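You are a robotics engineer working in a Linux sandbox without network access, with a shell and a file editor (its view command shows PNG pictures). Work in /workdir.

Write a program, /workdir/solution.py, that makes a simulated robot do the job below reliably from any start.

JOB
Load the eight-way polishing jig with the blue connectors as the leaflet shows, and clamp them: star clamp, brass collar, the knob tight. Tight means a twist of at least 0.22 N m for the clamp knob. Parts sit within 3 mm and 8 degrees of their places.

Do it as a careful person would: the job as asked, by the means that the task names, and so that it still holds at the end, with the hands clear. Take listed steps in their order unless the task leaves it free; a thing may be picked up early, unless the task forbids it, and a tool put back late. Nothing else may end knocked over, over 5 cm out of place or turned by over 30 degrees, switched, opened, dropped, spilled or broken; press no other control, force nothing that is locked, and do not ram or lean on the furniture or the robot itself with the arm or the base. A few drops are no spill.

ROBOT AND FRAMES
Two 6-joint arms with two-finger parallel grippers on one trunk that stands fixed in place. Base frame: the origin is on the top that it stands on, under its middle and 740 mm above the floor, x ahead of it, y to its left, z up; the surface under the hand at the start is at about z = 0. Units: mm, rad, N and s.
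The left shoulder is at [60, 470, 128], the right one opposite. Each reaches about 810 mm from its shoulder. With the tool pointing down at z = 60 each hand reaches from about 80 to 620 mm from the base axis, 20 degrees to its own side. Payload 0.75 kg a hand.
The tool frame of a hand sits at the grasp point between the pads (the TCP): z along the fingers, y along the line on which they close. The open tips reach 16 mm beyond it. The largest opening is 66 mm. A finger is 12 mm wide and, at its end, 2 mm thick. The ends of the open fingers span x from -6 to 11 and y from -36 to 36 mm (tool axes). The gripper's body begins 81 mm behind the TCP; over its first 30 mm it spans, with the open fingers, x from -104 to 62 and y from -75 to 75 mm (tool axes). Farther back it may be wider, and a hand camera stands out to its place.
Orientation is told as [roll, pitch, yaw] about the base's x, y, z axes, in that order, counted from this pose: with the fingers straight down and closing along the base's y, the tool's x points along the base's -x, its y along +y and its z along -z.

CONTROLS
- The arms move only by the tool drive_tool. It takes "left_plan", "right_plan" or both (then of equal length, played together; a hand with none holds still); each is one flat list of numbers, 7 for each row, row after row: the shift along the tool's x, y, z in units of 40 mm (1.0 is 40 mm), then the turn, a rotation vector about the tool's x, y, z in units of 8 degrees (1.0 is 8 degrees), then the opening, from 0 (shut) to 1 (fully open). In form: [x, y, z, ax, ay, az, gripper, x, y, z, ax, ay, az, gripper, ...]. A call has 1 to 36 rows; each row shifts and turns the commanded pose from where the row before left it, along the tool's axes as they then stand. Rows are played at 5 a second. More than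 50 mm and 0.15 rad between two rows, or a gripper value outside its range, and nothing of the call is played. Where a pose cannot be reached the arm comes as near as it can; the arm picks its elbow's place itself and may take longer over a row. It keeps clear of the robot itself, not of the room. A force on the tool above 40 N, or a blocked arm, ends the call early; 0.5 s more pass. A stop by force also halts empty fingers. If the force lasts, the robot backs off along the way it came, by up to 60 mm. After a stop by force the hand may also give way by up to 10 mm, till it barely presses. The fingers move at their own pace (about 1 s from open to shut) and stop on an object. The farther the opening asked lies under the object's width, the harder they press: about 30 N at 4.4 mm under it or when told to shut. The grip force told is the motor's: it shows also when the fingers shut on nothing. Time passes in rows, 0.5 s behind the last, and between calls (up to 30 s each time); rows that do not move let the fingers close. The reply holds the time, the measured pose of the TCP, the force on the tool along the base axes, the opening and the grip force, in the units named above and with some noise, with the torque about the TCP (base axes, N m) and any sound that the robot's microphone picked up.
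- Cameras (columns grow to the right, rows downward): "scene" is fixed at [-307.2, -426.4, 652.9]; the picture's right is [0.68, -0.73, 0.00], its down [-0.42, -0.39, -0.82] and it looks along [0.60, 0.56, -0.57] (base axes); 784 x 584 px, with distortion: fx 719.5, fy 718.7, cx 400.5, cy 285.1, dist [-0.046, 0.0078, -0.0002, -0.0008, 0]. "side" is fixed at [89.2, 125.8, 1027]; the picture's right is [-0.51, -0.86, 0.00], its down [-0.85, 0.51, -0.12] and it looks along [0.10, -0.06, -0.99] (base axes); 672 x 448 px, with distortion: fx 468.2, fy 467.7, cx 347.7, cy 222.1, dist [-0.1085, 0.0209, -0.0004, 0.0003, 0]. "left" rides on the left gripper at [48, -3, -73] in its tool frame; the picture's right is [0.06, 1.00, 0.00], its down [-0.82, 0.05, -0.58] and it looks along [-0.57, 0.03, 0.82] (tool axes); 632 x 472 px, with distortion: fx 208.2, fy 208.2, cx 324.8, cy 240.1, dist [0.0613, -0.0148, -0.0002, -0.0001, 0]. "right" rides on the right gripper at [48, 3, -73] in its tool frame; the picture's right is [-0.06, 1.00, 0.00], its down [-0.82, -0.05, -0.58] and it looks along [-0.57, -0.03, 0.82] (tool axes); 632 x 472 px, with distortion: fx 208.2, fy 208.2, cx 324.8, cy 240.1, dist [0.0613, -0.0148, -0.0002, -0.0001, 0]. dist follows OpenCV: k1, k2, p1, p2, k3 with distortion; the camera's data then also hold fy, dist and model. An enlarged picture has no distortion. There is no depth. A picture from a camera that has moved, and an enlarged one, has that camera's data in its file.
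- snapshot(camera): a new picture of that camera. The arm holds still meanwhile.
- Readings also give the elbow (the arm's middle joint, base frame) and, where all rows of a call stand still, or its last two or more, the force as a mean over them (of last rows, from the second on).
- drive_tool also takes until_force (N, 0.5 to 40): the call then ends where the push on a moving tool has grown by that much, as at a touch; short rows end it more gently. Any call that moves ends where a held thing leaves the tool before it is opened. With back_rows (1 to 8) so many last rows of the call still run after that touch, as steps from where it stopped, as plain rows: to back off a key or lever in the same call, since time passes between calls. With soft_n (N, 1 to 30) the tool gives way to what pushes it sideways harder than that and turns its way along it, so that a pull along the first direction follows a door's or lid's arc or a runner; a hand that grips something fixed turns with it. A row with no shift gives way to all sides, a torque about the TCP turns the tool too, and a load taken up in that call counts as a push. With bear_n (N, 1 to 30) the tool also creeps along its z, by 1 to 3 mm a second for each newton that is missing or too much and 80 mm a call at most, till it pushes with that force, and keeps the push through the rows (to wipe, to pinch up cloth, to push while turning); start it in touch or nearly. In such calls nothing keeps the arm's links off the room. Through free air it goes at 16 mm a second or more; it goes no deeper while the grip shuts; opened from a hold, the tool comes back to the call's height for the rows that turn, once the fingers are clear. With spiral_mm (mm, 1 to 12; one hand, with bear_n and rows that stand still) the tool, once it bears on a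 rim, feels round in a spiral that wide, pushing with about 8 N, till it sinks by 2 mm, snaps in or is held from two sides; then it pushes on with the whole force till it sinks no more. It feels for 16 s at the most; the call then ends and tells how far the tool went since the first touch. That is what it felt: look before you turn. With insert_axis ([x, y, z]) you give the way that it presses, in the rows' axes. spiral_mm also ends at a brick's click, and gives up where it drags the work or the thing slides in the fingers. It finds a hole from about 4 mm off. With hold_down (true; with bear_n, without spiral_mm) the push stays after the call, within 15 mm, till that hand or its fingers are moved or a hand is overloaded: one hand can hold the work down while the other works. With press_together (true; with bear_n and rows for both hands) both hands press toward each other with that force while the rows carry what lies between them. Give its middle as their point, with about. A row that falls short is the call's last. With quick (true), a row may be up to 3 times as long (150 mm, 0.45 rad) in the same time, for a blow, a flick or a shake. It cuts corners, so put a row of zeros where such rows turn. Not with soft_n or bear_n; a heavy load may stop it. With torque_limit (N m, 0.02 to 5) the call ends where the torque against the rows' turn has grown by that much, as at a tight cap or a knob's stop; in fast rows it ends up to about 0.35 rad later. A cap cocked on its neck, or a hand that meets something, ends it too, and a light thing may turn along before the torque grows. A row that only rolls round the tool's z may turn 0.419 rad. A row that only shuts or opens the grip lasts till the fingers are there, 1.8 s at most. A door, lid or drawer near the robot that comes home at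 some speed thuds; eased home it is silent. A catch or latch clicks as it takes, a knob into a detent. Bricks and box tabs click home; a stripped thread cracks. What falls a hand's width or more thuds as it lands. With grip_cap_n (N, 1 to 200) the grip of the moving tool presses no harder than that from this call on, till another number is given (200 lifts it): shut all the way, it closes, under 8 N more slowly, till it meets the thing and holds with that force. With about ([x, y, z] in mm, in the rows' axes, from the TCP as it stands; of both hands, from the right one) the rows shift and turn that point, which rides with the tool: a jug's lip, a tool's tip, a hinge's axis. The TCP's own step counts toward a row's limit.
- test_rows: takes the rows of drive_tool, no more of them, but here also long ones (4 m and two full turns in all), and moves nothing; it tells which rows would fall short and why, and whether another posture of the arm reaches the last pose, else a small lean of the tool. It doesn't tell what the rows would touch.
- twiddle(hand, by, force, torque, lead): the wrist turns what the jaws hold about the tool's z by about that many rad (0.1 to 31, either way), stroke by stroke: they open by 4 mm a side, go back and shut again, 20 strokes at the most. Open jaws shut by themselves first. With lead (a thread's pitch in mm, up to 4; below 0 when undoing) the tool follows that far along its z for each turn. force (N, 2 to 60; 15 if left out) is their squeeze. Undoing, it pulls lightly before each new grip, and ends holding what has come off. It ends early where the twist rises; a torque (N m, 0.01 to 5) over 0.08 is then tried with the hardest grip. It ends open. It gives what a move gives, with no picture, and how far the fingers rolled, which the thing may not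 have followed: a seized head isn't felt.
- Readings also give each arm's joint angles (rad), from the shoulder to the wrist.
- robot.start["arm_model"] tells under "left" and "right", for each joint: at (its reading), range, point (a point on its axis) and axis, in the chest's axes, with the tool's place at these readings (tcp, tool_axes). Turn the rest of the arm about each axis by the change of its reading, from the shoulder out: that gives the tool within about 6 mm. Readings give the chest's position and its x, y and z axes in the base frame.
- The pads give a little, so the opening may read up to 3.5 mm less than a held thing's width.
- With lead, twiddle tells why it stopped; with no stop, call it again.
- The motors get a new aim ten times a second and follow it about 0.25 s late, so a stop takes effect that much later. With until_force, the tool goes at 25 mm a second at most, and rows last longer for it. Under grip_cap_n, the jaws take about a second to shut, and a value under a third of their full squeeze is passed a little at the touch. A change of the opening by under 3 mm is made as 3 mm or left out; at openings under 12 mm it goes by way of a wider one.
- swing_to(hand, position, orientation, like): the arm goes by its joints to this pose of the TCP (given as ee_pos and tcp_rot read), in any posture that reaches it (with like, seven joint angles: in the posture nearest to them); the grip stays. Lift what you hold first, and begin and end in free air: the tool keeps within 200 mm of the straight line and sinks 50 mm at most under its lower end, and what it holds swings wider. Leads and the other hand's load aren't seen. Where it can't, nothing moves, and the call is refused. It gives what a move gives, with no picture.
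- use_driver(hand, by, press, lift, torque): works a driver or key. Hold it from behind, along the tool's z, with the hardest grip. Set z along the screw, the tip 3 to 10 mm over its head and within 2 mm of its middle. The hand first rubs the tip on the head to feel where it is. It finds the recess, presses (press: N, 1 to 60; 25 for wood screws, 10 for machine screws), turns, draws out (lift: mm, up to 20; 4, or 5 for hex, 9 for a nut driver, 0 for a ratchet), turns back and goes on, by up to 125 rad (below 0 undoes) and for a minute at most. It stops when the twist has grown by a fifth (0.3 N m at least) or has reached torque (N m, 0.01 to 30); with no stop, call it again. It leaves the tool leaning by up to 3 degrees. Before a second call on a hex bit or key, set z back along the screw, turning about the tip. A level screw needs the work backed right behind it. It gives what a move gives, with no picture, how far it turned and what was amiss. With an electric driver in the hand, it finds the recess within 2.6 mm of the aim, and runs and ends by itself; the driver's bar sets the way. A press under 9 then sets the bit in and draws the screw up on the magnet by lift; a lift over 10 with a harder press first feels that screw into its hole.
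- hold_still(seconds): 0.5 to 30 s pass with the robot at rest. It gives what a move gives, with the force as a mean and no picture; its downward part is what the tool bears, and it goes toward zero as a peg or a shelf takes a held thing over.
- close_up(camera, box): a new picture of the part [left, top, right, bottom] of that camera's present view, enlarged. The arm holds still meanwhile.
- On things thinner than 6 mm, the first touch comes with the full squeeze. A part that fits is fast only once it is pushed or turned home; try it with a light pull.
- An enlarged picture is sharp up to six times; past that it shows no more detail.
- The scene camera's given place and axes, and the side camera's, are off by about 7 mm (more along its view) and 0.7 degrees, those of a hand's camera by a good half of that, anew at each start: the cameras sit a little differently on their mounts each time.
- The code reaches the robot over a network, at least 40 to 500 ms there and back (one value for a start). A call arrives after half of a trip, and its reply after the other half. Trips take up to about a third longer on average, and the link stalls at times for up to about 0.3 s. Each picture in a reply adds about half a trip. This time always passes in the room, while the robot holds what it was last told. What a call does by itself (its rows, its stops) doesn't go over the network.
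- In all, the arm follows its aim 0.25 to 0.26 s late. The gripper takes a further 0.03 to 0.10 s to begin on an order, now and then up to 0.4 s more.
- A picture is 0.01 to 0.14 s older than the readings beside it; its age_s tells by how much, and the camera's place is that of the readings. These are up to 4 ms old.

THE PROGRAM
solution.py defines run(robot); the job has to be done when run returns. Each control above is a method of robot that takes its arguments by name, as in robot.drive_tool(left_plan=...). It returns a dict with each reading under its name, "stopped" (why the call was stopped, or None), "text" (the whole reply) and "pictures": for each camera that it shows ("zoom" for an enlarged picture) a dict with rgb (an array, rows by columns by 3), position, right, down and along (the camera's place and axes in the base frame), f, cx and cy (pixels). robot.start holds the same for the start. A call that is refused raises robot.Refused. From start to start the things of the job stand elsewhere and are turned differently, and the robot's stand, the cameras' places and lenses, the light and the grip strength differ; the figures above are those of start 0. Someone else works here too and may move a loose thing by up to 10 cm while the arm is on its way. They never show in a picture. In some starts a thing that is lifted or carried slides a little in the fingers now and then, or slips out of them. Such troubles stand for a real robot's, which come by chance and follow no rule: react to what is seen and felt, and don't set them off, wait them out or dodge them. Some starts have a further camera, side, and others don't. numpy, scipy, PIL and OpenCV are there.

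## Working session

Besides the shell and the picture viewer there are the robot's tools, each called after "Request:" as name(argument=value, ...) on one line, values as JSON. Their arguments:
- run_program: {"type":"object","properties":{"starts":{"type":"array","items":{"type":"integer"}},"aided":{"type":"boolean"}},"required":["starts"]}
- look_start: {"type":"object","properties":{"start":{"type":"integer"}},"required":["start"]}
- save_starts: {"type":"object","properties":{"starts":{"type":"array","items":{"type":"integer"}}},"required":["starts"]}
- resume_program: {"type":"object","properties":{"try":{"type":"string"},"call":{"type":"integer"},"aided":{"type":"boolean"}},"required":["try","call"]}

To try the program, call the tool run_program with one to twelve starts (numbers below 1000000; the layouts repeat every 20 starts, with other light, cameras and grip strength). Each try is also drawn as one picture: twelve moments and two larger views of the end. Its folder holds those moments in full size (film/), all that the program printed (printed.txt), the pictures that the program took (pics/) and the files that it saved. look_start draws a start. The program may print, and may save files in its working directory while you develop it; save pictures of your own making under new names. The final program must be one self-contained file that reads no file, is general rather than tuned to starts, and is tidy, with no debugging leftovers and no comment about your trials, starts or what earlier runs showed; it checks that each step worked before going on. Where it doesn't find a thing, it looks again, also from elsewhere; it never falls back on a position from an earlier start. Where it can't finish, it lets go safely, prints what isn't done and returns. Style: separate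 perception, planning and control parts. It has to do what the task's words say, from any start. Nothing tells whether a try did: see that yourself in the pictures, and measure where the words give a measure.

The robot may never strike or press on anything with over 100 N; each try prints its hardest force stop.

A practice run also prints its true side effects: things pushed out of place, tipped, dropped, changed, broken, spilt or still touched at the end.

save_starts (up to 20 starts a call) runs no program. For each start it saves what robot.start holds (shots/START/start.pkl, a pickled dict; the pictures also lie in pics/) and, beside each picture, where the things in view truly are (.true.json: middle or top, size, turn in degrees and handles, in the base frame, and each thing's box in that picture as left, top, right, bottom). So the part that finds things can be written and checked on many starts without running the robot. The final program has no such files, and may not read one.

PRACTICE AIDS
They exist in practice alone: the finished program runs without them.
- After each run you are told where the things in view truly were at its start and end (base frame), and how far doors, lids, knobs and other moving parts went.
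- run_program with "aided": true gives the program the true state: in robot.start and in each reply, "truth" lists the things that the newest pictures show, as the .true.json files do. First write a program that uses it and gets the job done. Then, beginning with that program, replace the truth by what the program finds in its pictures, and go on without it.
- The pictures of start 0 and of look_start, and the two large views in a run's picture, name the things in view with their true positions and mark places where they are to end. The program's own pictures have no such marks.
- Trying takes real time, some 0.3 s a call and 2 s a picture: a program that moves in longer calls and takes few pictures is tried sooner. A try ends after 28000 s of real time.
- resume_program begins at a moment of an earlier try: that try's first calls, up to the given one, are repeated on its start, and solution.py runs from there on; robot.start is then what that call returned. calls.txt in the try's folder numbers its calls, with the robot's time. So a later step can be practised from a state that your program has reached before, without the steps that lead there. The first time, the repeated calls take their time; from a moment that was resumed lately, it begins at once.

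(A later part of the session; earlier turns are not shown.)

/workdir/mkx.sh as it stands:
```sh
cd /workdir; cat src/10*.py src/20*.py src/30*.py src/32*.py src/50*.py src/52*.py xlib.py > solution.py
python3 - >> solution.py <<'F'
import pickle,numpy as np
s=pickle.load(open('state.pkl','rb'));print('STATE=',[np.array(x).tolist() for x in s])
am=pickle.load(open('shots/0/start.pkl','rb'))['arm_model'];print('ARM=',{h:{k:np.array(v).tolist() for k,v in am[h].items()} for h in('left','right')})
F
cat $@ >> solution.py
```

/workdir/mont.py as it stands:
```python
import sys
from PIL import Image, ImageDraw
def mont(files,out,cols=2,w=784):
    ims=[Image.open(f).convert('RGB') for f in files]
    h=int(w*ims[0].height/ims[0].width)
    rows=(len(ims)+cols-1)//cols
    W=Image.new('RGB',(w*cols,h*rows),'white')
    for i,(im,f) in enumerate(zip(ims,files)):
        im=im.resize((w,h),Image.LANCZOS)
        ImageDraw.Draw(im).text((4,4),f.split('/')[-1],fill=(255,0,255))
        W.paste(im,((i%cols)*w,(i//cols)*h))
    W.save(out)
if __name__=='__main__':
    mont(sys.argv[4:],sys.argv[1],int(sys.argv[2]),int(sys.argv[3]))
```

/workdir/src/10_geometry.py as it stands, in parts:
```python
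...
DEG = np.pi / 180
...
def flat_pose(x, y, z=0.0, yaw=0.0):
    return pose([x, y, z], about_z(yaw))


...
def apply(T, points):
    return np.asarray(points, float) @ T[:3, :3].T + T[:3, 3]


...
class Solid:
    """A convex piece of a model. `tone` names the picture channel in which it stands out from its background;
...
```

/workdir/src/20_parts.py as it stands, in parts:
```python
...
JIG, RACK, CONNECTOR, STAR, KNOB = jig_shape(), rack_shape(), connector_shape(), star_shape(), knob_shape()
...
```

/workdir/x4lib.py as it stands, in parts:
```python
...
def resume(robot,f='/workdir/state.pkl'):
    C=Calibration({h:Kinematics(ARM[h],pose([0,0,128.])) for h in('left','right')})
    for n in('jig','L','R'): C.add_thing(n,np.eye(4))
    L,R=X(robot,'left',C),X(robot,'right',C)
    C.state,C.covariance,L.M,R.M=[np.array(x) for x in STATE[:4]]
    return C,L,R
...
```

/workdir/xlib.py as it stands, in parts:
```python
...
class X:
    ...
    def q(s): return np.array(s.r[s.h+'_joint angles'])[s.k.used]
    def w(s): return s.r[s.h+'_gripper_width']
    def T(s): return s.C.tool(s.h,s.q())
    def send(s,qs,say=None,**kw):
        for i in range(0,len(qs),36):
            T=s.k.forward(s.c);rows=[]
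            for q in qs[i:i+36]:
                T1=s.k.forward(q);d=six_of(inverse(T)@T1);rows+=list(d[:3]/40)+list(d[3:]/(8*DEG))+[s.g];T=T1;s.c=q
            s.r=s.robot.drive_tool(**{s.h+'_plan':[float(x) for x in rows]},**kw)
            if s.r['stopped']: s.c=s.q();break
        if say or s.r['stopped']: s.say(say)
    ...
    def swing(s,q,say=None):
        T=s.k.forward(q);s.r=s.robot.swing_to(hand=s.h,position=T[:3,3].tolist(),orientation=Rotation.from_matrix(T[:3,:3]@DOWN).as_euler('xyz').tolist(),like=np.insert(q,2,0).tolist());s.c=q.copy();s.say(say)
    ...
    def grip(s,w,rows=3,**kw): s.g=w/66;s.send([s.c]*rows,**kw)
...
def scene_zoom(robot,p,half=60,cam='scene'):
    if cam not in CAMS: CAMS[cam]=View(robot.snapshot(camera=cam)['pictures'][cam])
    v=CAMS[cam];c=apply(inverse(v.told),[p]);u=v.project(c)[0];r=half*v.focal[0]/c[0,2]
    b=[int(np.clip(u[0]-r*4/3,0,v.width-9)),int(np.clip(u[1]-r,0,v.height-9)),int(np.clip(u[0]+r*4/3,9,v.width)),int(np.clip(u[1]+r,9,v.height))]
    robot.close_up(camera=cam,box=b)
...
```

Request:
resume_program(try="015_start0", call=397, aided=true)

```text
start 0: the program ran to its end; ended at 753 s after 15 calls; force stops 0; side effects: none; picture: runs/016_start0/film.png
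truly, at the start (base frame, mm): unpolished connector middle [240.0, 279.0, 36.0], turned -90.0 degrees; unpolished connector middle [240.0, 247.0, 36.0], turned -90.0 degrees; unpolished connector middle [240.0, 183.0, 36.0], turned -90.0 degrees; unpolished connector middle [240.0, 151.0, 36.0], turned -90.0 degrees; unpolished connector middle [240.0, -151.0, 36.0], turned -90.0 degrees; unpolished connector middle [240.0, -215.0, 36.0], turned -90.0 degrees; unpolished connector middle [240.0, -247.0, 36.0], turned -90.0 degrees; unpolished connector middle [240.0, -279.0, 36.0], turned -90.0 degrees; star clamp middle [344.0, 327.0, 17.0], turned 115.0 degrees; brass collar middle [387.0, -94.0, 6.0], turned -49.0 degrees; clamp knob middle [314.0, -292.0, 10.0], turned 58.0 degrees; unpolished connector middle [240.0, -183.0, 36.0], turned -90.0 degrees; unpolished connector middle [240.0, 215.0, 36.0], turned -90.0 degrees; eight-way polishing jig middle [305.0, 0.0, 56.0], turned -90.0 degrees; leaflet middle [574.0, 79.0, 133.0], turned -100.0 degrees; scrap tray middle [310.0, -460.0, 18.0], turned -90.0 degrees
truly, at the end (base frame, mm): unpolished connector middle [279.0, 25.0, 48.0], turned -134.0 degrees; unpolished connector middle [304.0, 36.0, 48.0], turned -179.0 degrees; unpolished connector middle [330.0, 25.0, 48.0], turned 136.0 degrees; unpolished connector middle [341.0, 0.0, 48.0], turned 91.0 degrees; unpolished connector middle [269.0, -1.0, 48.0], turned -89.0 degrees; unpolished connector middle [279.0, -26.0, 48.0], turned -44.0 degrees; unpolished connector middle [305.0, -36.0, 48.0], turned 1.0 degrees; unpolished connector middle [331.0, -25.0, 48.0], turned 45.0 degrees; star clamp middle [305.0, 0.0, 63.0], turned 91.0 degrees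; brass collar middle [305.0, 0.0, 86.0], turned -48.0 degrees; clamp knob middle [305.0, 0.0, 108.0], turned 85.0 degrees; eight-way polishing jig middle [305.0, 0.0, 56.0], turned -89.0 degrees; unpolished connector middle [240.0, -183.0, 36.0], turned -90.0 degrees; unpolished connector middle [240.0, 215.0, 36.0], turned -90.0 degrees; leaflet middle [574.0, 79.0, 133.0], turned -100.0 degrees
tar clamp', [305.0, 0.0, 63.0], 91.0, 0), ('brass collar', [305.0, 0.0, 86.0], -48.0, 0), ('clamp knob', [305.0, 0.0, 109.0], -125.0, 0)]
tw t 693.1 pos [306.1   -1.   120.66] F [-2.3, -3.0, 0.5] w 36.0 13.8 c-q [    7.   -15.    26.   -17.   -44. -2822.] ['fingers rolled: 1.798', 'strokes: 5', 'stopped: the arm has no room for the strokes']
t: 693.1
left_ee_pos: [258.5, 482.4, 218.3]
left_tcp_rot: [0.026, 0.019, 0.061]
left_force: [0.2, 0.1, -0.2]
left_wrist_torque: [-0.03, -0.04, 0.03]
left_gripper_width: 41.9
left_grip_force: 0.1
left_joint angles: [-0.037, -0.52, 0.0, 2.091, -0.026, 1.59, 0.024]
left_elbow: [-37.1, 466.0, 418.1]
right_ee_pos: [306.3, -2.9, 119.8]
right_tcp_rot: [-0.03, -0.059, -1.804]
right_force: [-2.3, -3.0, 0.5]
right_wrist_torque: [0.12, -0.12, 0.1]
right_gripper_width: 36.0
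right_grip_force: 13.8
right_joint angles: [1.08, 0.71, 0.0, 0.852, 0.014, 1.644, 2.885]
right_elbow: [173.9, -257.9, 316.1]
chest position: [-0.1, -0.0, 127.9]
chest axes: [[1.0, 0.0, 0.0], [0.0, 1.0, 0.0], [0.0, 0.0, 1.0]]
fingers rolled: 1.798
strokes: 5
stopped: the arm has no room for the strokes
[('star clamp', [305.0, 0.0, 63.0], 91.0, 0), ('brass collar', [305.0, 0.0, 86.0], -47.0, 0), ('clamp knob', [305.0, 0.0, 108.0], 134.0, 0)]
tw t 753.0 pos [306.83   1.46 163.12] F [-7.1, -12.1, -6.5] w 65.8 0.0 c-q [    7.   -78.   283.   -20.  -252. -2482.] ['stopped: the force on the tool changed by as much as was asked; the commanded pose is now the measured one', 'fingers rolled: 0.89', 'strokes: 3']
t: 753.0
left_ee_pos: [258.5, 482.4, 218.3]
left_tcp_rot: [0.026, 0.019, 0.061]
left_force: [0.5, -0.1, 0.0]
left_wrist_torque: [-0.03, -0.01, -0.02]
left_gripper_width: 41.9
left_grip_force: 0.1
left_joint angles: [-0.037, -0.52, 0.0, 2.091, -0.026, 1.59, 0.023]
left_elbow: [-37.1, 466.0, 418.1]
right_ee_pos: [306.9, -0.8, 162.3]
right_tcp_rot: [-0.059, -0.056, -1.459]
right_force: [-7.1, -12.1, -6.5]
right_wrist_torque: [0.25, -0.13, -0.05]
right_gripper_width: 65.8
right_grip_force: 0.0
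right_joint angles: [1.08, 0.773, 0.0, 0.595, 0.017, 1.852, 2.545]
right_elbow: [179.0, -248.0, 301.3]
chest position: [-0.1, -0.0, 127.9]
chest axes: [[1.0, 0.0, 0.0], [0.0, 1.0, 0.0], [0.0, 0.0, 1.0]]
stopped: the force on the tool changed by as much as was asked; the commanded pose is now the measured one
fingers rolled: 0.89
strokes: 3
[('star clamp', [305.0, 0.0, 63.0], 91.0, 0), ('brass collar', [305.0, 0.0, 86.0], -48.0, 0), ('clamp knob', [305.0, 0.0, 108.0], 85.0, 0)]
```

```bash
cd /workdir && grep -v "^left\|^right\|^chest" runs/016_start0/printed.txt; cat runs/016_start0/calls.txt | tail -16; python3 mont.py /tmp/m.png 4 400 $(ls runs/016_start0/pics/*zoom.png)
```

```text
swing t 607.5 pos [306.81   2.66 120.7 ] F [-0.4, 0.3, 5.9] w 35.4 30.0 c-q [-1. -6.  0.  0. -2.  0.] 
in t 609.7 pos [307.     3.01 120.7 ] F [-0.58, -0.51, 8.15] w 35.4 29.7 c-q [-1. -6.  0.  0.  0.  0.] 
[('star clamp', [305.0, 0.0, 63.0], 91.0, 0), ('brass collar', [305.0, 0.0, 86.0], -48.0, 0), ('clamp knob', [305.0, 0.0, 109.0], 26.0, 0)]
swing t 610.8 pos [307.     3.01 120.7 ] F [-1.2, -2.4, 6.7] w 35.4 29.7 c-q [0. 0. 0. 0. 0. 0.] 
tw t 643.2 pos [305.53  -1.36 121.32] F [-0.4, 2.2, -0.3] w 34.9 14.5 c-q [    3.    -7.    14.    -8.   -35. -2997.] ['fingers rolled: 2.67', 'strokes: 5', 'stopped: the arm has no room for the strokes']
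t: 643.2
fingers rolled: 2.67
strokes: 5
stopped: the arm has no room for the strokes
[('star clamp', [305.0, 0.0, 63.0], 91.0, 0), ('brass collar', [305.0, 0.0, 86.0], -48.0, 0), ('clamp knob', [305.0, 0.0, 109.0], -125.0, 0)]
tw t 693.1 pos [306.1   -1.   120.66] F [-2.3, -3.0, 0.5] w 36.0 13.8 c-q [    7.   -15.    26.   -17.   -44. -2822.] ['fingers rolled: 1.798', 'strokes: 5', 'stopped: the arm has no room for the strokes']
t: 693.1
fingers rolled: 1.798
strokes: 5
stopped: the arm has no room for the strokes
[('star clamp', [305.0, 0.0, 63.0], 91.0, 0), ('brass collar', [305.0, 0.0, 86.0], -47.0, 0), ('clamp knob', [305.0, 0.0, 108.0], 134.0, 0)]
tw t 753.0 pos [306.83   1.46 163.12] F [-7.1, -12.1, -6.5] w 65.8 0.0 c-q [    7.   -78.   283.   -20.  -252. -2482.] ['stopped: the force on the tool changed by as much as was asked; the commanded pose is now the measured one', 'fingers rolled: 0.89', 'strokes: 3']
t: 753.0
stopped: the force on the tool changed by as much as was asked; the commanded pose is now the measured one
fingers rolled: 0.89
strokes: 3
[('star clamp', [305.0, 0.0, 63.0], 91.0, 0), ('brass collar', [305.0, 0.0, 86.0], -48.0, 0), ('clamp knob', [305.0, 0.0, 108.0], 85.0, 0)]
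397 606.6 s close_up
398 607.5 s swing_to
399 609.7 s drive_tool
400 609.8 s snapshot
401 609.9 s close_up
402 610.0 s snapshot
403 610.8 s swing_to
404 643.2 s twiddle
405 643.2 s close_up
406 643.4 s snapshot
407 693.1 s twiddle
408 693.2 s close_up
409 693.3 s snapshot
410 753.0 s twiddle
411 753.1 s close_up
412 753.2 s snapshot
```

View /tmp/m.png

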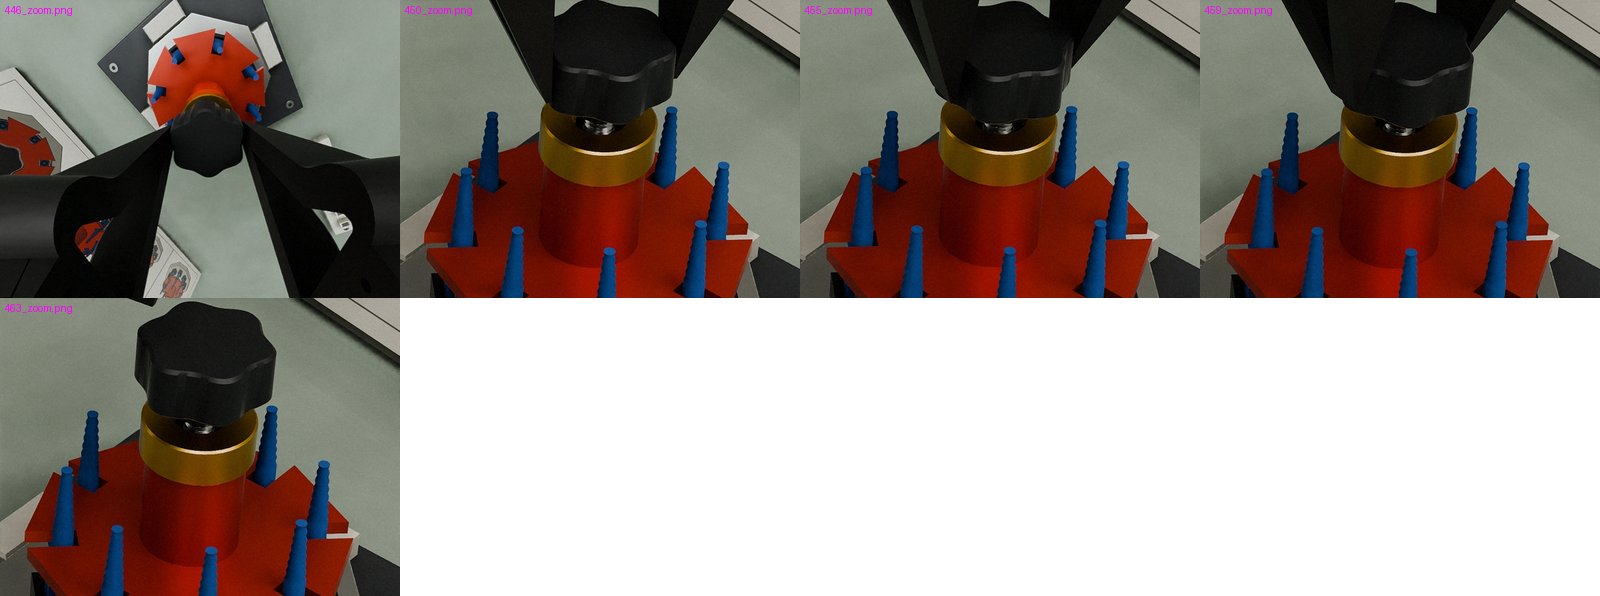

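View /workdir/runs/016_start0/film.png

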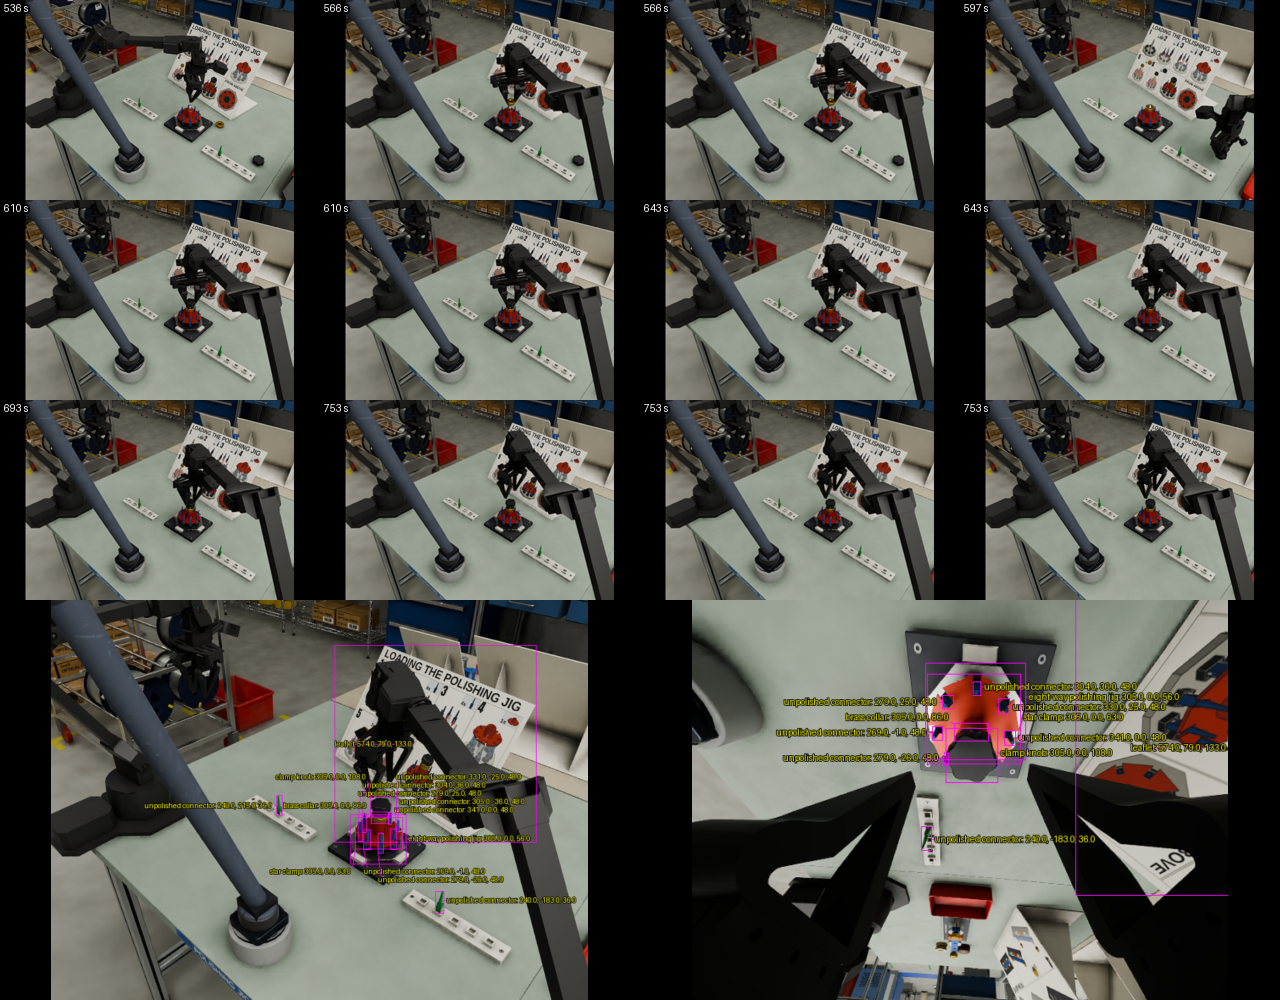

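```bash
cd /workdir
cat > x5.py <<'E'
STARON=[Solid(apply(flat_pose(0,0,46),s.corners)) for s in STAR]
def tr(r): print([(t['name'],t['centre'],t['yaw'],t['tilt']) for t in r.get('truth',[]) if t['name'][:3] in('cla','eig')])
def run(robot):
    C,L,R=resume(robot);R.g=0;R.swing(R.q(),'swing')
    def see(): tr(robot.snapshot(camera='right'))
    def say(s): r=R.r;print(s,r['t'],'q6 %.3f'%R.q()[5],'lag %.0f'%((R.c-R.q())[5]*1000),'tq',r['right_wrist_torque'],'F',r['right_force'],'w',R.w(),R.T()[:3,3],r['stopped'] and r['stopped'][:60],[l for l in r['text'].split('\n') if 'sound' in l or 'hear' in l])
    def roll(to,step=.14,**kw):
        n=int(np.ceil(abs(to-R.c[5])/step));d=(to-R.c[5])/n
        R.r=robot.drive_tool(right_plan=[0,0,0,0,0,d/(8*DEG),R.g]*n,**kw);R.c[5]=to
        if R.r['stopped']: R.c=R.q()
    R.send([R.c]*8,'in',bear_n=4);see()
    R.swing(R.q(),'swing')
    roll(R.c[5]+120*DEG,torque_limit=.2);say('first');see()
    for i in range(9):
        R.grip(48);roll(R.c[5]-240*DEG,.4);say('back');R.grip(0)
        for j in range(2):
            roll(R.c[5]+120*DEG,torque_limit=.2);say('fwd')
            if R.r['stopped']: break
        see()
        if R.r['stopped']: break
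    scene_zoom(robot,[305,0,90],40)
E
sh mkx.sh x4lib.py x5.py
```

```text
(no output)
```

Request:
resume_program(try="015_start0", call=397, aided=true)

```text
start 0: the program ran to its end; ended at 732 s after 61 calls; force stops 0; side effects: pj knob is still touched; picture: runs/017_start0/film.png
truly, at the start (base frame, mm): unpolished connector middle [240.0, 279.0, 36.0], turned -90.0 degrees; unpolished connector middle [240.0, 247.0, 36.0], turned -90.0 degrees; unpolished connector middle [240.0, 183.0, 36.0], turned -90.0 degrees; unpolished connector middle [240.0, 151.0, 36.0], turned -90.0 degrees; unpolished connector middle [240.0, -151.0, 36.0], turned -90.0 degrees; unpolished connector middle [240.0, -215.0, 36.0], turned -90.0 degrees; unpolished connector middle [240.0, -247.0, 36.0], turned -90.0 degrees; unpolished connector middle [240.0, -279.0, 36.0], turned -90.0 degrees; star clamp middle [344.0, 327.0, 17.0], turned 115.0 degrees; brass collar middle [387.0, -94.0, 6.0], turned -49.0 degrees; clamp knob middle [314.0, -292.0, 10.0], turned 58.0 degrees; unpolished connector middle [240.0, -183.0, 36.0], turned -90.0 degrees; unpolished connector middle [240.0, 215.0, 36.0], turned -90.0 degrees; eight-way polishing jig middle [305.0, 0.0, 56.0], turned -90.0 degrees; leaflet middle [574.0, 79.0, 133.0], turned -100.0 degrees; scrap tray middle [310.0, -460.0, 18.0], turned -90.0 degrees
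truly, at the end (base frame, mm): unpolished connector middle [281.0, 27.0, 48.0], turned -137.0 degrees; unpolished connector middle [306.0, 36.0, 48.0], turned 178.0 degrees; unpolished connector middle [341.0, -1.0, 48.0], turned 88.0 degrees; unpolished connector middle [269.0, 1.0, 48.0], turned -92.0 degrees; unpolished connector middle [278.0, -24.0, 48.0], turned -47.0 degrees; unpolished connector middle [304.0, -36.0, 48.0], turned -2.0 degrees; unpolished connector middle [330.0, -26.0, 48.0], turned 43.0 degrees; star clamp middle [305.0, 0.0, 63.0], turned 88.0 degrees; brass collar middle [305.0, 0.0, 86.0], turned -50.0 degrees; clamp knob middle [305.0, 0.0, 102.0], turned 64.0 degrees; eight-way polishing jig middle [305.0, 0.0, 56.0], turned -92.0 degrees; unpolished connector middle [240.0, -183.0, 36.0], turned -90.0 degrees; unpolished connector middle [240.0, 215.0, 36.0], turned -90.0 degrees; leaflet middle [574.0, 79.0, 133.0], turned -100.0 degrees
[-0.04, 0.15, 0.01] F [-1.5, -1.5, -1.2] w 47.7 [306.49   0.31 109.17] None []
fwd 664.5 q6 0.051 lag 12 tq [-0.3, 0.09, 0.06] F [9.4, 16.9, 8.2] w 34.6 [305.86   0.84 109.11] None []
fwd 668.0 q6 2.143 lag 14 tq [0.23, 0.14, 0.03] F [-8.7, -15.1, 0.4] w 34.6 [306.25   0.26 109.13] None []
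[('clamp knob', [305.0, 0.0, 105.0], 18.0, 0), ('eight-way polishing jig', [305.0, 0.0, 56.0], -91.0, 0)]
back 673.2 q6 -2.028 lag -3 tq [0.15, -0.11, 0.0] F [-5.2, -10.8, -3.7] w 47.5 [306.97   0.09 109.12] None []
fwd 678.3 q6 0.052 lag 11 tq [-0.12, 0.41, 0.09] F [5.4, 10.8, 6.0] w 34.5 [305.57   0.29 108.75] None []
fwd 681.9 q6 2.143 lag 14 tq [0.13, 0.08, 0.06] F [-7.1, -12.0, -0.3] w 34.6 [305.6    1.03 108.58] None []
[('clamp knob', [305.0, 0.0, 105.0], 138.0, 0), ('eight-way polishing jig', [305.0, 0.0, 56.0], -91.0, 0)]
back 686.6 q6 -2.026 lag -5 tq [0.16, -0.14, 0.0] F [-2.4, -4.5, -1.7] w 47.5 [306.5    0.35 109.79] None []
fwd 691.5 q6 0.049 lag 14 tq [-0.29, 0.25, 0.03] F [8.7, 16.2, 8.2] w 34.5 [305.31   0.21 109.05] None []
fwd 695.1 q6 2.143 lag 14 tq [0.25, 0.08, 0.06] F [-7.7, -12.9, -1.4] w 34.5 [305.69   1.21 108.7 ] None []
[('clamp knob', [305.0, 0.0, 104.0], -103.0, 0), ('eight-way polishing jig', [305.0, 0.0, 56.0], -92.0, 0)]
back 700.2 q6 -2.032 lag 1 tq [0.27, -0.02, 0.01] F [-6.9, -14.0, -3.9] w 47.5 [305.96   0.16 109.64] None []
fwd 705.2 q6 0.052 lag 11 tq [0.4, 0.06, 0.05] F [-7.9, -16.7, 0.5] w 34.5 [305.67   0.47 109.04] None []
fwd 708.8 q6 2.142 lag 15 tq [0.24, 0.17, 0.05] F [-7.2, -13.2, 0.2] w 34.6 [306.26   1.14 108.7 ] None []
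[('clamp knob', [305.0, 0.0, 103.0], 17.0, 0), ('eight-way polishing jig', [305.0, 0.0, 56.0], -91.0, 0)]
back 713.4 q6 -2.028 lag -3 tq [0.29, -0.05, 0.01] F [-7.9, -15.2, -4.2] w 47.5 [306.96   0.07 109.03] None []
fwd 718.4 q6 0.049 lag 14 tq [-0.15, 0.33, 0.02] F [1.2, 0.5, 2.4] w 34.5 [305.23   0.06 109.82] None []
fwd 722.0 q6 2.143 lag 14 tq [0.07, 0.12, 0.06] F [-7.6, -13.1, -1.4] w 34.6 [306.15   1.22 109.16] None []
[('clamp knob', [305.0, 0.0, 102.0], 136.0, 0), ('eight-way polishing jig', [305.0, 0.0, 56.0], -92.0, 0)]
back 726.6 q6 -2.030 lag -1 tq [0.26, -0.06, -0.01] F [-4.0, -7.9, -2.0] w 47.5 [306.16   0.55 110.69] None []
fwd 731.4 q6 -0.766 lag 0 tq [-0.23, -0.02, -0.16] F [5.0, 10.6, 4.9] w 34.6 [306.01  -0.02 110.11] stopped in row 10 (right hand): the torque grew by the amoun []
[('clamp knob', [305.0, 0.0, 102.0], 64.0, 0), ('eight-way polishing jig', [305.0, 0.0, 56.0], -92.0, 0)]
```

```bash
cd /workdir && cat runs/017_start0/printed.txt
```

```text
swing t 607.5 pos [306.81   2.66 120.7 ] F [-0.8, 0.1, 7.0] w 35.4 29.8 c-q [-1. -6.  0.  0. -2.  0.] 
in t 609.7 pos [307.     3.01 120.7 ] F [-0.36, -0.45, 8.23] w 35.4 29.4 c-q [-1. -6.  0.  0.  0.  0.] 
[('clamp knob', [305.0, 0.0, 109.0], 26.0, 0), ('eight-way polishing jig', [305.0, 0.0, 56.0], -89.0, 0)]
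swing t 610.6 pos [307.     3.01 120.7 ] F [-1.0, -2.7, 6.8] w 35.4 30.1 c-q [0. 0. 0. 0. 0. 0.] 
first 614.1 q6 2.145 lag 12 tq [-0.07, 0.23, 0.09] F [4.3, 5.2, 16.4] w 35.5 [307.39  -0.72 120.2 ] None []
[('clamp knob', [305.0, 0.0, 109.0], -94.0, 0), ('eight-way polishing jig', [305.0, 0.0, 56.0], -89.0, 0)]
back 619.3 q6 -2.025 lag -6 tq [-0.28, -0.01, -0.03] F [4.4, 8.5, 3.2] w 48.4 [306.93   0.88 112.26] None []
fwd 624.5 q6 0.051 lag 12 tq [0.13, 0.27, 0.06] F [0.5, 0.9, 5.4] w 35.1 [305.37   0.04 111.41] None []
fwd 628.1 q6 2.147 lag 10 tq [-0.31, 0.34, 0.0] F [9.3, 17.4, 9.8] w 34.9 [305.5    2.28 110.57] None []
[('clamp knob', [305.0, 0.0, 108.0], 24.0, 0), ('eight-way polishing jig', [305.0, 0.0, 56.0], -89.0, 0)]
back 633.2 q6 -2.026 lag -5 tq [-0.26, 0.11, 0.02] F [1.9, 5.2, 2.3] w 47.9 [307.27   1.83 112.66] None []
fwd 638.2 q6 0.056 lag 7 tq [-0.04, 0.45, 0.06] F [-2.0, -4.7, 2.6] w 34.8 [305.33   0.24 110.11] None []
fwd 641.7 q6 2.143 lag 14 tq [-0.23, 0.24, 0.08] F [-5.0, -9.0, 0.0] w 34.8 [305.03   1.37 110.08] None []
[('clamp knob', [305.0, 0.0, 107.0], 142.0, 0), ('eight-way polishing jig', [305.0, 0.0, 56.0], -91.0, 0)]
back 646.6 q6 -2.028 lag -3 tq [0.25, -0.16, -0.01] F [-3.1, -6.0, -1.3] w 47.9 [306.8    1.77 110.17] None []
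fwd 651.6 q6 0.054 lag 9 tq [-0.15, 0.41, 0.03] F [8.4, 14.4, 9.6] w 34.8 [305.63   0.55 110.7 ] None []
fwd 655.2 q6 2.145 lag 12 tq [-0.3, 0.3, 0.04] F [-3.0, -4.9, -0.4] w 34.6 [306.69   1.38 109.72] None []
[('clamp knob', [305.0, 0.0, 106.0], -100.0, 0), ('eight-way polishing jig', [305.0, 0.0, 56.0], -90.0, 0)]
back 659.5 q6 -2.026 lag -5 tq [-0.04, 0.15, 0.01] F [-1.5, -1.5, -1.2] w 47.7 [306.49   0.31 109.17] None []
fwd 664.5 q6 0.051 lag 12 tq [-0.3, 0.09, 0.06] F [9.4, 16.9, 8.2] w 34.6 [305.86   0.84 109.11] None []
fwd 668.0 q6 2.143 lag 14 tq [0.23, 0.14, 0.03] F [-8.7, -15.1, 0.4] w 34.6 [306.25   0.26 109.13] None []
[('clamp knob', [305.0, 0.0, 105.0], 18.0, 0), ('eight-way polishing jig', [305.0, 0.0, 56.0], -91.0, 0)]
back 673.2 q6 -2.028 lag -3 tq [0.15, -0.11, 0.0] F [-5.2, -10.8, -3.7] w 47.5 [306.97   0.09 109.12] None []
fwd 678.3 q6 0.052 lag 11 tq [-0.12, 0.41, 0.09] F [5.4, 10.8, 6.0] w 34.5 [305.57   0.29 108.75] None []
fwd 681.9 q6 2.143 lag 14 tq [0.13, 0.08, 0.06] F [-7.1, -12.0, -0.3] w 34.6 [305.6    1.03 108.58] None []
[('clamp knob', [305.0, 0.0, 105.0], 138.0, 0), ('eight-way polishing jig', [305.0, 0.0, 56.0], -91.0, 0)]
back 686.6 q6 -2.026 lag -5 tq [0.16, -0.14, 0.0] F [-2.4, -4.5, -1.7] w 47.5 [306.5    0.35 109.79] None []
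fwd 691.5 q6 0.049 lag 14 tq [-0.29, 0.25, 0.03] F [8.7, 16.2, 8.2] w 34.5 [305.31   0.21 109.05] None []
fwd 695.1 q6 2.143 lag 14 tq [0.25, 0.08, 0.06] F [-7.7, -12.9, -1.4] w 34.5 [305.69   1.21 108.7 ] None []
[('clamp knob', [305.0, 0.0, 104.0], -103.0, 0), ('eight-way polishing jig', [305.0, 0.0, 56.0], -92.0, 0)]
back 700.2 q6 -2.032 lag 1 tq [0.27, -0.02, 0.01] F [-6.9, -14.0, -3.9] w 47.5 [305.96   0.16 109.64] None []
fwd 705.2 q6 0.052 lag 11 tq [0.4, 0.06, 0.05] F [-7.9, -16.7, 0.5] w 34.5 [305.67   0.47 109.04] None []
fwd 708.8 q6 2.142 lag 15 tq [0.24, 0.17, 0.05] F [-7.2, -13.2, 0.2] w 34.6 [306.26   1.14 108.7 ] None []
[('clamp knob', [305.0, 0.0, 103.0], 17.0, 0), ('eight-way polishing jig', [305.0, 0.0, 56.0], -91.0, 0)]
back 713.4 q6 -2.028 lag -3 tq [0.29, -0.05, 0.01] F [-7.9, -15.2, -4.2] w 47.5 [306.96   0.07 109.03] None []
fwd 718.4 q6 0.049 lag 14 tq [-0.15, 0.33, 0.02] F [1.2, 0.5, 2.4] w 34.5 [305.23   0.06 109.82] None []
fwd 722.0 q6 2.143 lag 14 tq [0.07, 0.12, 0.06] F [-7.6, -13.1, -1.4] w 34.6 [306.15   1.22 109.16] None []
[('clamp knob', [305.0, 0.0, 102.0], 136.0, 0), ('eight-way polishing jig', [305.0, 0.0, 56.0], -92.0, 0)]
back 726.6 q6 -2.030 lag -1 tq [0.26, -0.06, -0.01] F [-4.0, -7.9, -2.0] w 47.5 [306.16   0.55 110.69] None []
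fwd 731.4 q6 -0.766 lag 0 tq [-0.23, -0.02, -0.16] F [5.0, 10.6, 4.9] w 34.6 [306.01  -0.02 110.11] stopped in row 10 (right hand): the torque grew by the amoun []
[('clamp knob', [305.0, 0.0, 102.0], 64.0, 0), ('eight-way polishing jig', [305.0, 0.0, 56.0], -92.0, 0)]
```

```bash
cd /workdir
tail -8 runs/017_start0/calls.txt; cat > x5.py <<'E'
def tr(r): print([(t['name'],t['centre'],t['yaw'],t['tilt']) for t in r.get('truth',[]) if t['name'][:3] in('cla','eig')])
def run(robot):
    C,L,R=resume(robot);R.g=0
    def see(): tr(robot.snapshot(camera='right'))
    def say(s): r=R.r;print(s,r['t'],'q6 %.3f'%R.q()[5],'lag %.0f'%((R.c-R.q())[5]*1000),'tq %.3f'%(-R.T()[:3,2]@r['right_wrist_torque']),'w',R.w(),r['stopped'] and r['stopped'][:60],[l[:150] for l in r['text'].split('\n') if not l.startswith(('left','right','t:','chest','truth'))])
    def roll(to,step=.14,still=0,**kw):
        n=int(np.ceil(abs(to-R.c[5])/step));d=(to-R.c[5])/n
        R.r=robot.drive_tool(right_plan=[0,0,0,0,0,d/(8*DEG),R.g]*n+[0,0,0,0,0,0,R.g]*still,**kw);R.c[5]=to
        if R.r['stopped']: R.c=R.q()
    print(robot.hold_still(seconds=1)['text'])
    for i in range(24):
        roll(R.c[5]+.05,still=2);say('s')
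        if i%4==3: see()
    print(R.r['text'])
    scene_zoom(robot,[305,0,90],40)
E
sh mkx.sh x4lib.py x5.py
```

```text
451 722.0 s snapshot
452 723.9 s drive_tool
453 726.6 s drive_tool
454 728.2 s drive_tool
455 731.4 s drive_tool
456 731.5 s snapshot
457 731.6 s snapshot
458 731.7 s close_up
```

Request:
resume_program(try="017_start0", call=456, aided=true)

```text
start 0: the program ran to its end; ended at 762 s after 33 calls; force stops 0; side effects: pj knob is still touched; picture: runs/018_start0/film.png
truly, at the start (base frame, mm): unpolished connector middle [240.0, 279.0, 36.0], turned -90.0 degrees; unpolished connector middle [240.0, 247.0, 36.0], turned -90.0 degrees; unpolished connector middle [240.0, 183.0, 36.0], turned -90.0 degrees; unpolished connector middle [240.0, 151.0, 36.0], turned -90.0 degrees; unpolished connector middle [240.0, -151.0, 36.0], turned -90.0 degrees; unpolished connector middle [240.0, -215.0, 36.0], turned -90.0 degrees; unpolished connector middle [240.0, -247.0, 36.0], turned -90.0 degrees; unpolished connector middle [240.0, -279.0, 36.0], turned -90.0 degrees; star clamp middle [344.0, 327.0, 17.0], turned 115.0 degrees; brass collar middle [387.0, -94.0, 6.0], turned -49.0 degrees; clamp knob middle [314.0, -292.0, 10.0], turned 58.0 degrees; unpolished connector middle [240.0, -183.0, 36.0], turned -90.0 degrees; unpolished connector middle [240.0, 215.0, 36.0], turned -90.0 degrees; eight-way polishing jig middle [305.0, 0.0, 56.0], turned -90.0 degrees; leaflet middle [574.0, 79.0, 133.0], turned -100.0 degrees; scrap tray middle [310.0, -460.0, 18.0], turned -90.0 degrees
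truly, at the end (base frame, mm): unpolished connector middle [283.0, 28.0, 48.0], turned -138.0 degrees; unpolished connector middle [307.0, 36.0, 48.0], turned 178.0 degrees; unpolished connector middle [341.0, -1.0, 48.0], turned 88.0 degrees; unpolished connector middle [269.0, 2.0, 48.0], turned -92.0 degrees; unpolished connector middle [277.0, -23.0, 49.0], turned -48.0 degrees; unpolished connector middle [304.0, -36.0, 48.0], turned -2.0 degrees; unpolished connector middle [330.0, -26.0, 48.0], turned 42.0 degrees; star clamp middle [305.0, 1.0, 63.0], turned 86.0 degrees; brass collar middle [305.0, 1.0, 86.0], turned -53.0 degrees; clamp knob middle [305.0, 0.0, 102.0], turned 23.0 degrees; eight-way polishing jig middle [305.0, 0.0, 56.0], turned -92.0 degrees; unpolished connector middle [240.0, -183.0, 36.0], turned -90.0 degrees; unpolished connector middle [240.0, 215.0, 36.0], turned -90.0 degrees; leaflet middle [574.0, 79.0, 133.0], turned -100.0 degrees
None []
s 737.8 q6 -0.630 lag 62 tq 0.371 w 34.5 None []
[('clamp knob', [305.0, 0.0, 102.0], 56.0, 0), ('eight-way polishing jig', [305.0, 0.0, 56.0], -92.0, 0)]
s 739.1 q6 -0.585 lag 67 tq 0.392 w 34.5 None []
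s 740.3 q6 -0.538 lag 70 tq 0.433 w 34.5 None []
s 741.4 q6 -0.496 lag 78 tq 0.441 w 34.6 None []
s 742.6 q6 -0.436 lag 68 tq 0.441 w 34.6 None []
[('clamp knob', [305.0, 0.0, 102.0], 46.0, 0), ('eight-way polishing jig', [305.0, 0.0, 56.0], -92.0, 0)]
s 743.9 q6 -0.396 lag 78 tq 0.444 w 34.6 None []
s 745.1 q6 -0.349 lag 81 tq 0.481 w 34.6 None []
s 746.2 q6 -0.300 lag 82 tq 0.535 w 34.6 None []
s 747.4 q6 -0.248 lag 80 tq 0.525 w 34.6 None []
[('clamp knob', [305.0, 0.0, 102.0], 36.0, 0), ('eight-way polishing jig', [305.0, 0.0, 56.0], -92.0, 0)]
s 748.7 q6 -0.201 lag 83 tq 0.538 w 34.6 None []
s 749.9 q6 -0.152 lag 84 tq 0.595 w 34.6 None []
s 751.1 q6 -0.101 lag 83 tq 0.612 w 34.6 None []
s 752.2 q6 -0.058 lag 90 tq 0.579 w 34.6 None []
[('clamp knob', [305.0, 0.0, 102.0], 27.0, 0), ('eight-way polishing jig', [305.0, 0.0, 56.0], -92.0, 0)]
s 753.5 q6 -0.009 lag 91 tq 0.608 w 34.9 None []
s 754.7 q6 0.042 lag 90 tq 0.619 w 35.1 None []
s 755.9 q6 0.096 lag 86 tq 0.571 w 35.2 None []
s 757.1 q6 0.148 lag 84 tq 0.504 w 35.2 None []
[('clamp knob', [305.0, 0.0, 102.0], 24.0, 0), ('eight-way polishing jig', [305.0, 0.0, 56.0], -92.0, 0)]
s 758.3 q6 0.209 lag 73 tq 0.415 w 34.9 None []
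s 759.5 q6 0.269 lag 63 tq 0.331 w 34.5 None []
s 760.7 q6 0.307 lag 75 tq 0.422 w 34.4 None []
s 761.9 q6 0.344 lag 88 tq 0.582 w 34.2 None []
[('clamp knob', [305.0, 0.0, 102.0], 23.0, 0), ('eight-way polishing jig', [305.0, 0.0, 56.0], -92.0, 0)]
t: 761.9
left_ee_pos: [258.5, 482.4, 218.3]
left_tcp_rot: [0.026, 0.019, 0.061]
left_force: [1.1, -0.3, -0.5]
left_mean force: [-0.04, -0.02, -0.04]
left_wrist_torque: [0.03, -0.02, -0.01]
left_gripper_width: 41.9
left_grip_force: 0.1
left_joint angles: [-0.037, -0.52, 0.0, 2.091, -0.026, 1.59, 0.023]
left_elbow: [-37.1, 466.0, 418.1]
right_ee_pos: [302.5, -5.1, 109.7]
right_tcp_rot: [-0.026, 0.073, 0.744]
right_force: [-2.0, -3.6, 4.3]
right_mean force: [-1.65, -3.88, 5.15]
right_wrist_torque: [0.16, 0.14, 0.57]
right_gripper_width: 34.2
right_grip_force: 29.5
right_joint angles: [1.091, 0.709, 0.0, 0.89, 0.0, 1.621, 0.344]
right_elbow: [171.1, -256.9, 317.0]
right joints allow a turn about the tool's z of: [2.618, -3.316]
chest position: [-0.1, -0.0, 127.9]
chest axes: [[1.0, 0.0, 0.0], [0.0, 1.0, 0.0], [0.0, 0.0, 1.0]]
```

```bash
cd /workdir && cat runs/018_start0/printed.txt | cut -c1-260
```

```text
t: 733.1
left_ee_pos: [258.5, 482.4, 218.3]
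left_tcp_rot: [0.026, 0.019, 0.061]
left_force: [0.8, 0.1, -0.4]
left_mean force: [-0.01, 0.01, 0.06]
left_wrist_torque: [0.02, -0.03, 0.01]
left_gripper_width: 41.9
left_grip_force: 0.0
left_joint angles: [-0.037, -0.52, 0.0, 2.091, -0.026, 1.59, 0.023]
left_elbow: [-37.1, 466.0, 418.1]
right_ee_pos: [306.6, -2.4, 109.7]
right_tcp_rot: [0.038, 0.044, 1.864]
right_force: [4.2, 9.2, 3.4]
right_mean force: [4.52, 9.66, 4.58]
right_wrist_torque: [-0.24, 0.03, -0.07]
right_gripper_width: 34.6
right_grip_force: 30.4
right_joint angles: [1.086, 0.709, 0.0, 0.888, -0.003, 1.604, -0.778]
right_elbow: [172.0, -257.0, 317.0]
chest position: [-0.1, -0.0, 127.9]
chest axes: [[1.0, 0.0, 0.0], [0.0, 1.0, 0.0], [0.0, 0.0, 1.0]]
s 734.3 q6 -0.761 lag 43 tq 0.185 w 34.6 None []
s 735.5 q6 -0.724 lag 56 tq 0.312 w 34.6 None []
s 736.6 q6 -0.679 lag 61 tq 0.322 w 34.6 None []
s 737.8 q6 -0.630 lag 62 tq 0.371 w 34.5 None []
[('clamp knob', [305.0, 0.0, 102.0], 56.0, 0), ('eight-way polishing jig', [305.0, 0.0, 56.0], -92.0, 0)]
s 739.1 q6 -0.585 lag 67 tq 0.392 w 34.5 None []
s 740.3 q6 -0.538 lag 70 tq 0.433 w 34.5 None []
s 741.4 q6 -0.496 lag 78 tq 0.441 w 34.6 None []
s 742.6 q6 -0.436 lag 68 tq 0.441 w 34.6 None []
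[('clamp knob', [305.0, 0.0, 102.0], 46.0, 0), ('eight-way polishing jig', [305.0, 0.0, 56.0], -92.0, 0)]
s 743.9 q6 -0.396 lag 78 tq 0.444 w 34.6 None []
s 745.1 q6 -0.349 lag 81 tq 0.481 w 34.6 None []
s 746.2 q6 -0.300 lag 82 tq 0.535 w 34.6 None []
s 747.4 q6 -0.248 lag 80 tq 0.525 w 34.6 None []
[('clamp knob', [305.0, 0.0, 102.0], 36.0, 0), ('eight-way polishing jig', [305.0, 0.0, 56.0], -92.0, 0)]
s 748.7 q6 -0.201 lag 83 tq 0.538 w 34.6 None []
s 749.9 q6 -0.152 lag 84 tq 0.595 w 34.6 None []
s 751.1 q6 -0.101 lag 83 tq 0.612 w 34.6 None []
s 752.2 q6 -0.058 lag 90 tq 0.579 w 34.6 None []
[('clamp knob', [305.0, 0.0, 102.0], 27.0, 0), ('eight-way polishing jig', [305.0, 0.0, 56.0], -92.0, 0)]
s 753.5 q6 -0.009 lag 91 tq 0.608 w 34.9 None []
s 754.7 q6 0.042 lag 90 tq 0.619 w 35.1 None []
s 755.9 q6 0.096 lag 86 tq 0.571 w 35.2 None []
s 757.1 q6 0.148 lag 84 tq 0.504 w 35.2 None []
[('clamp knob', [305.0, 0.0, 102.0], 24.0, 0), ('eight-way polishing jig', [305.0, 0.0, 56.0], -92.0, 0)]
s 758.3 q6 0.209 lag 73 tq 0.415 w 34.9 None []
s 759.5 q6 0.269 lag 63 tq 0.331 w 34.5 None []
s 760.7 q6 0.307 lag 75 tq 0.422 w 34.4 None []
s 761.9 q6 0.344 lag 88 tq 0.582 w 34.2 None []
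[('clamp knob', [305.0, 0.0, 102.0], 23.0, 0), ('eight-way polishing jig', [305.0, 0.0, 56.0], -92.0, 0)]
t: 761.9
left_ee_pos: [258.5, 482.4, 218.3]
left_tcp_rot: [0.026, 0.019, 0.061]
left_force: [1.1, -0.3, -0.5]
left_mean force: [-0.04, -0.02, -0.04]
left_wrist_torque: [0.03, -0.02, -0.01]
left_gripper_width: 41.9
left_grip_force: 0.1
left_joint angles: [-0.037, -0.52, 0.0, 2.091, -0.026, 1.59, 0.023]
left_elbow: [-37.1, 466.0, 418.1]
right_ee_pos: [302.5, -5.1, 109.7]
right_tcp_rot: [-0.026, 0.073, 0.744]
right_force: [-2.0, -3.6, 4.3]
right_mean force: [-1.65, -3.88, 5.15]
right_wrist_torque: [0.16, 0.14, 0.57]
right_gripper_width: 34.2
right_grip_force: 29.5
right_joint angles: [1.091, 0.709, 0.0, 0.89, 0.0, 1.621, 0.344]
right_elbow: [171.1, -256.9, 317.0]
right joints allow a turn about the tool's z of: [2.618, -3.316]
chest position: [-0.1, -0.0, 127.9]
chest axes: [[1.0, 0.0, 0.0], [0.0, 1.0, 0.0], [0.0, 0.0, 1.0]]
```

```bash
cd /workdir
cat dev.py; python3 - <<'E'
import pickle,cv2,numpy as np
ims=[]
for s in (21,22,25):
    am,LOG,j=pickle.load(open(f'runs/008_start{s}/log.pkl','rb'))
    row=[l['pic']['rgb'] for l in LOG if l['tag'] in('svA','svB')]
    print(s,[(l['tag'],l['h'],np.round(l['pic']['position'])) for l in LOG if l['tag'] in('svA','svB')])
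    ims.append(np.hstack(row))
im=np.vstack(ims);im=cv2.resize(im,None,fx=.72,fy=.72,interpolation=cv2.INTER_AREA);cv2.imwrite('/tmp/m.png',im[...,::-1])
E
```

```text
import json,cv2,numpy as np,glob,os,pickle
def load_src(*names):
    g={}
    for f in sorted(glob.glob('/workdir/src/*.py')):
        if not names or any(os.path.basename(f).startswith(n) for n in names):
            exec(compile(open(f).read(),f,'exec'),g)
    return g
def loadpic(path):
    path=path.replace('.png','')
    j=json.load(open(path+'.json'))
    p={k:(np.array(v) if isinstance(v,list) else v) for k,v in j.items()}
    p['rgb']=cv2.imread(path+'.png')[:,:,::-1].copy()
    return p
def overlay(g,view,items,name=None,k=1,screens=(),crop=None):
    im=cv2.resize(view.rgb[:,:,::-1].astype(np.uint8),None,fx=k,fy=k,interpolation=cv2.INTER_CUBIC)
    for n,(solids,T) in enumerate(items):
        o=g['Outline'](view,solids,T,screens,spacing=4.0)
        for a in o.pixels: cv2.circle(im,tuple(np.round(((a+.5)*k-.5)*8).astype(int)),7,[(255,0,255),(0,255,255),(0,255,0),(0,128,255)][n%4],-1,cv2.LINE_AA,3)
    if crop: im=im[crop[1]*k:crop[3]*k,crop[0]*k:crop[2]*k]
    if name: cv2.imwrite(name,im)
    return im
21 [('svA', 'left', array([285., 247., 372.])), ('svA', 'right', array([ 282., -197.,  370.])), ('svB', 'left', array([105., 275., 374.])), ('svB', 'right', array([ 101., -248.,  371.]))]
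22 [('svA', 'left', array([284., 245., 371.])), ('svA', 'right', array([ 284., -195.,  372.])), ('svB', 'left', array([102., 276., 372.])), ('svB', 'right', array([ 102., -246.,  373.]))]
25 [('svA', 'left', array([283., 248., 372.])), ('svA', 'right', array([ 281., -196.,  370.])), ('svB', 'left', array([104., 272., 371.])), ('svB', 'right', array([ 102., -243.,  370.]))]
```

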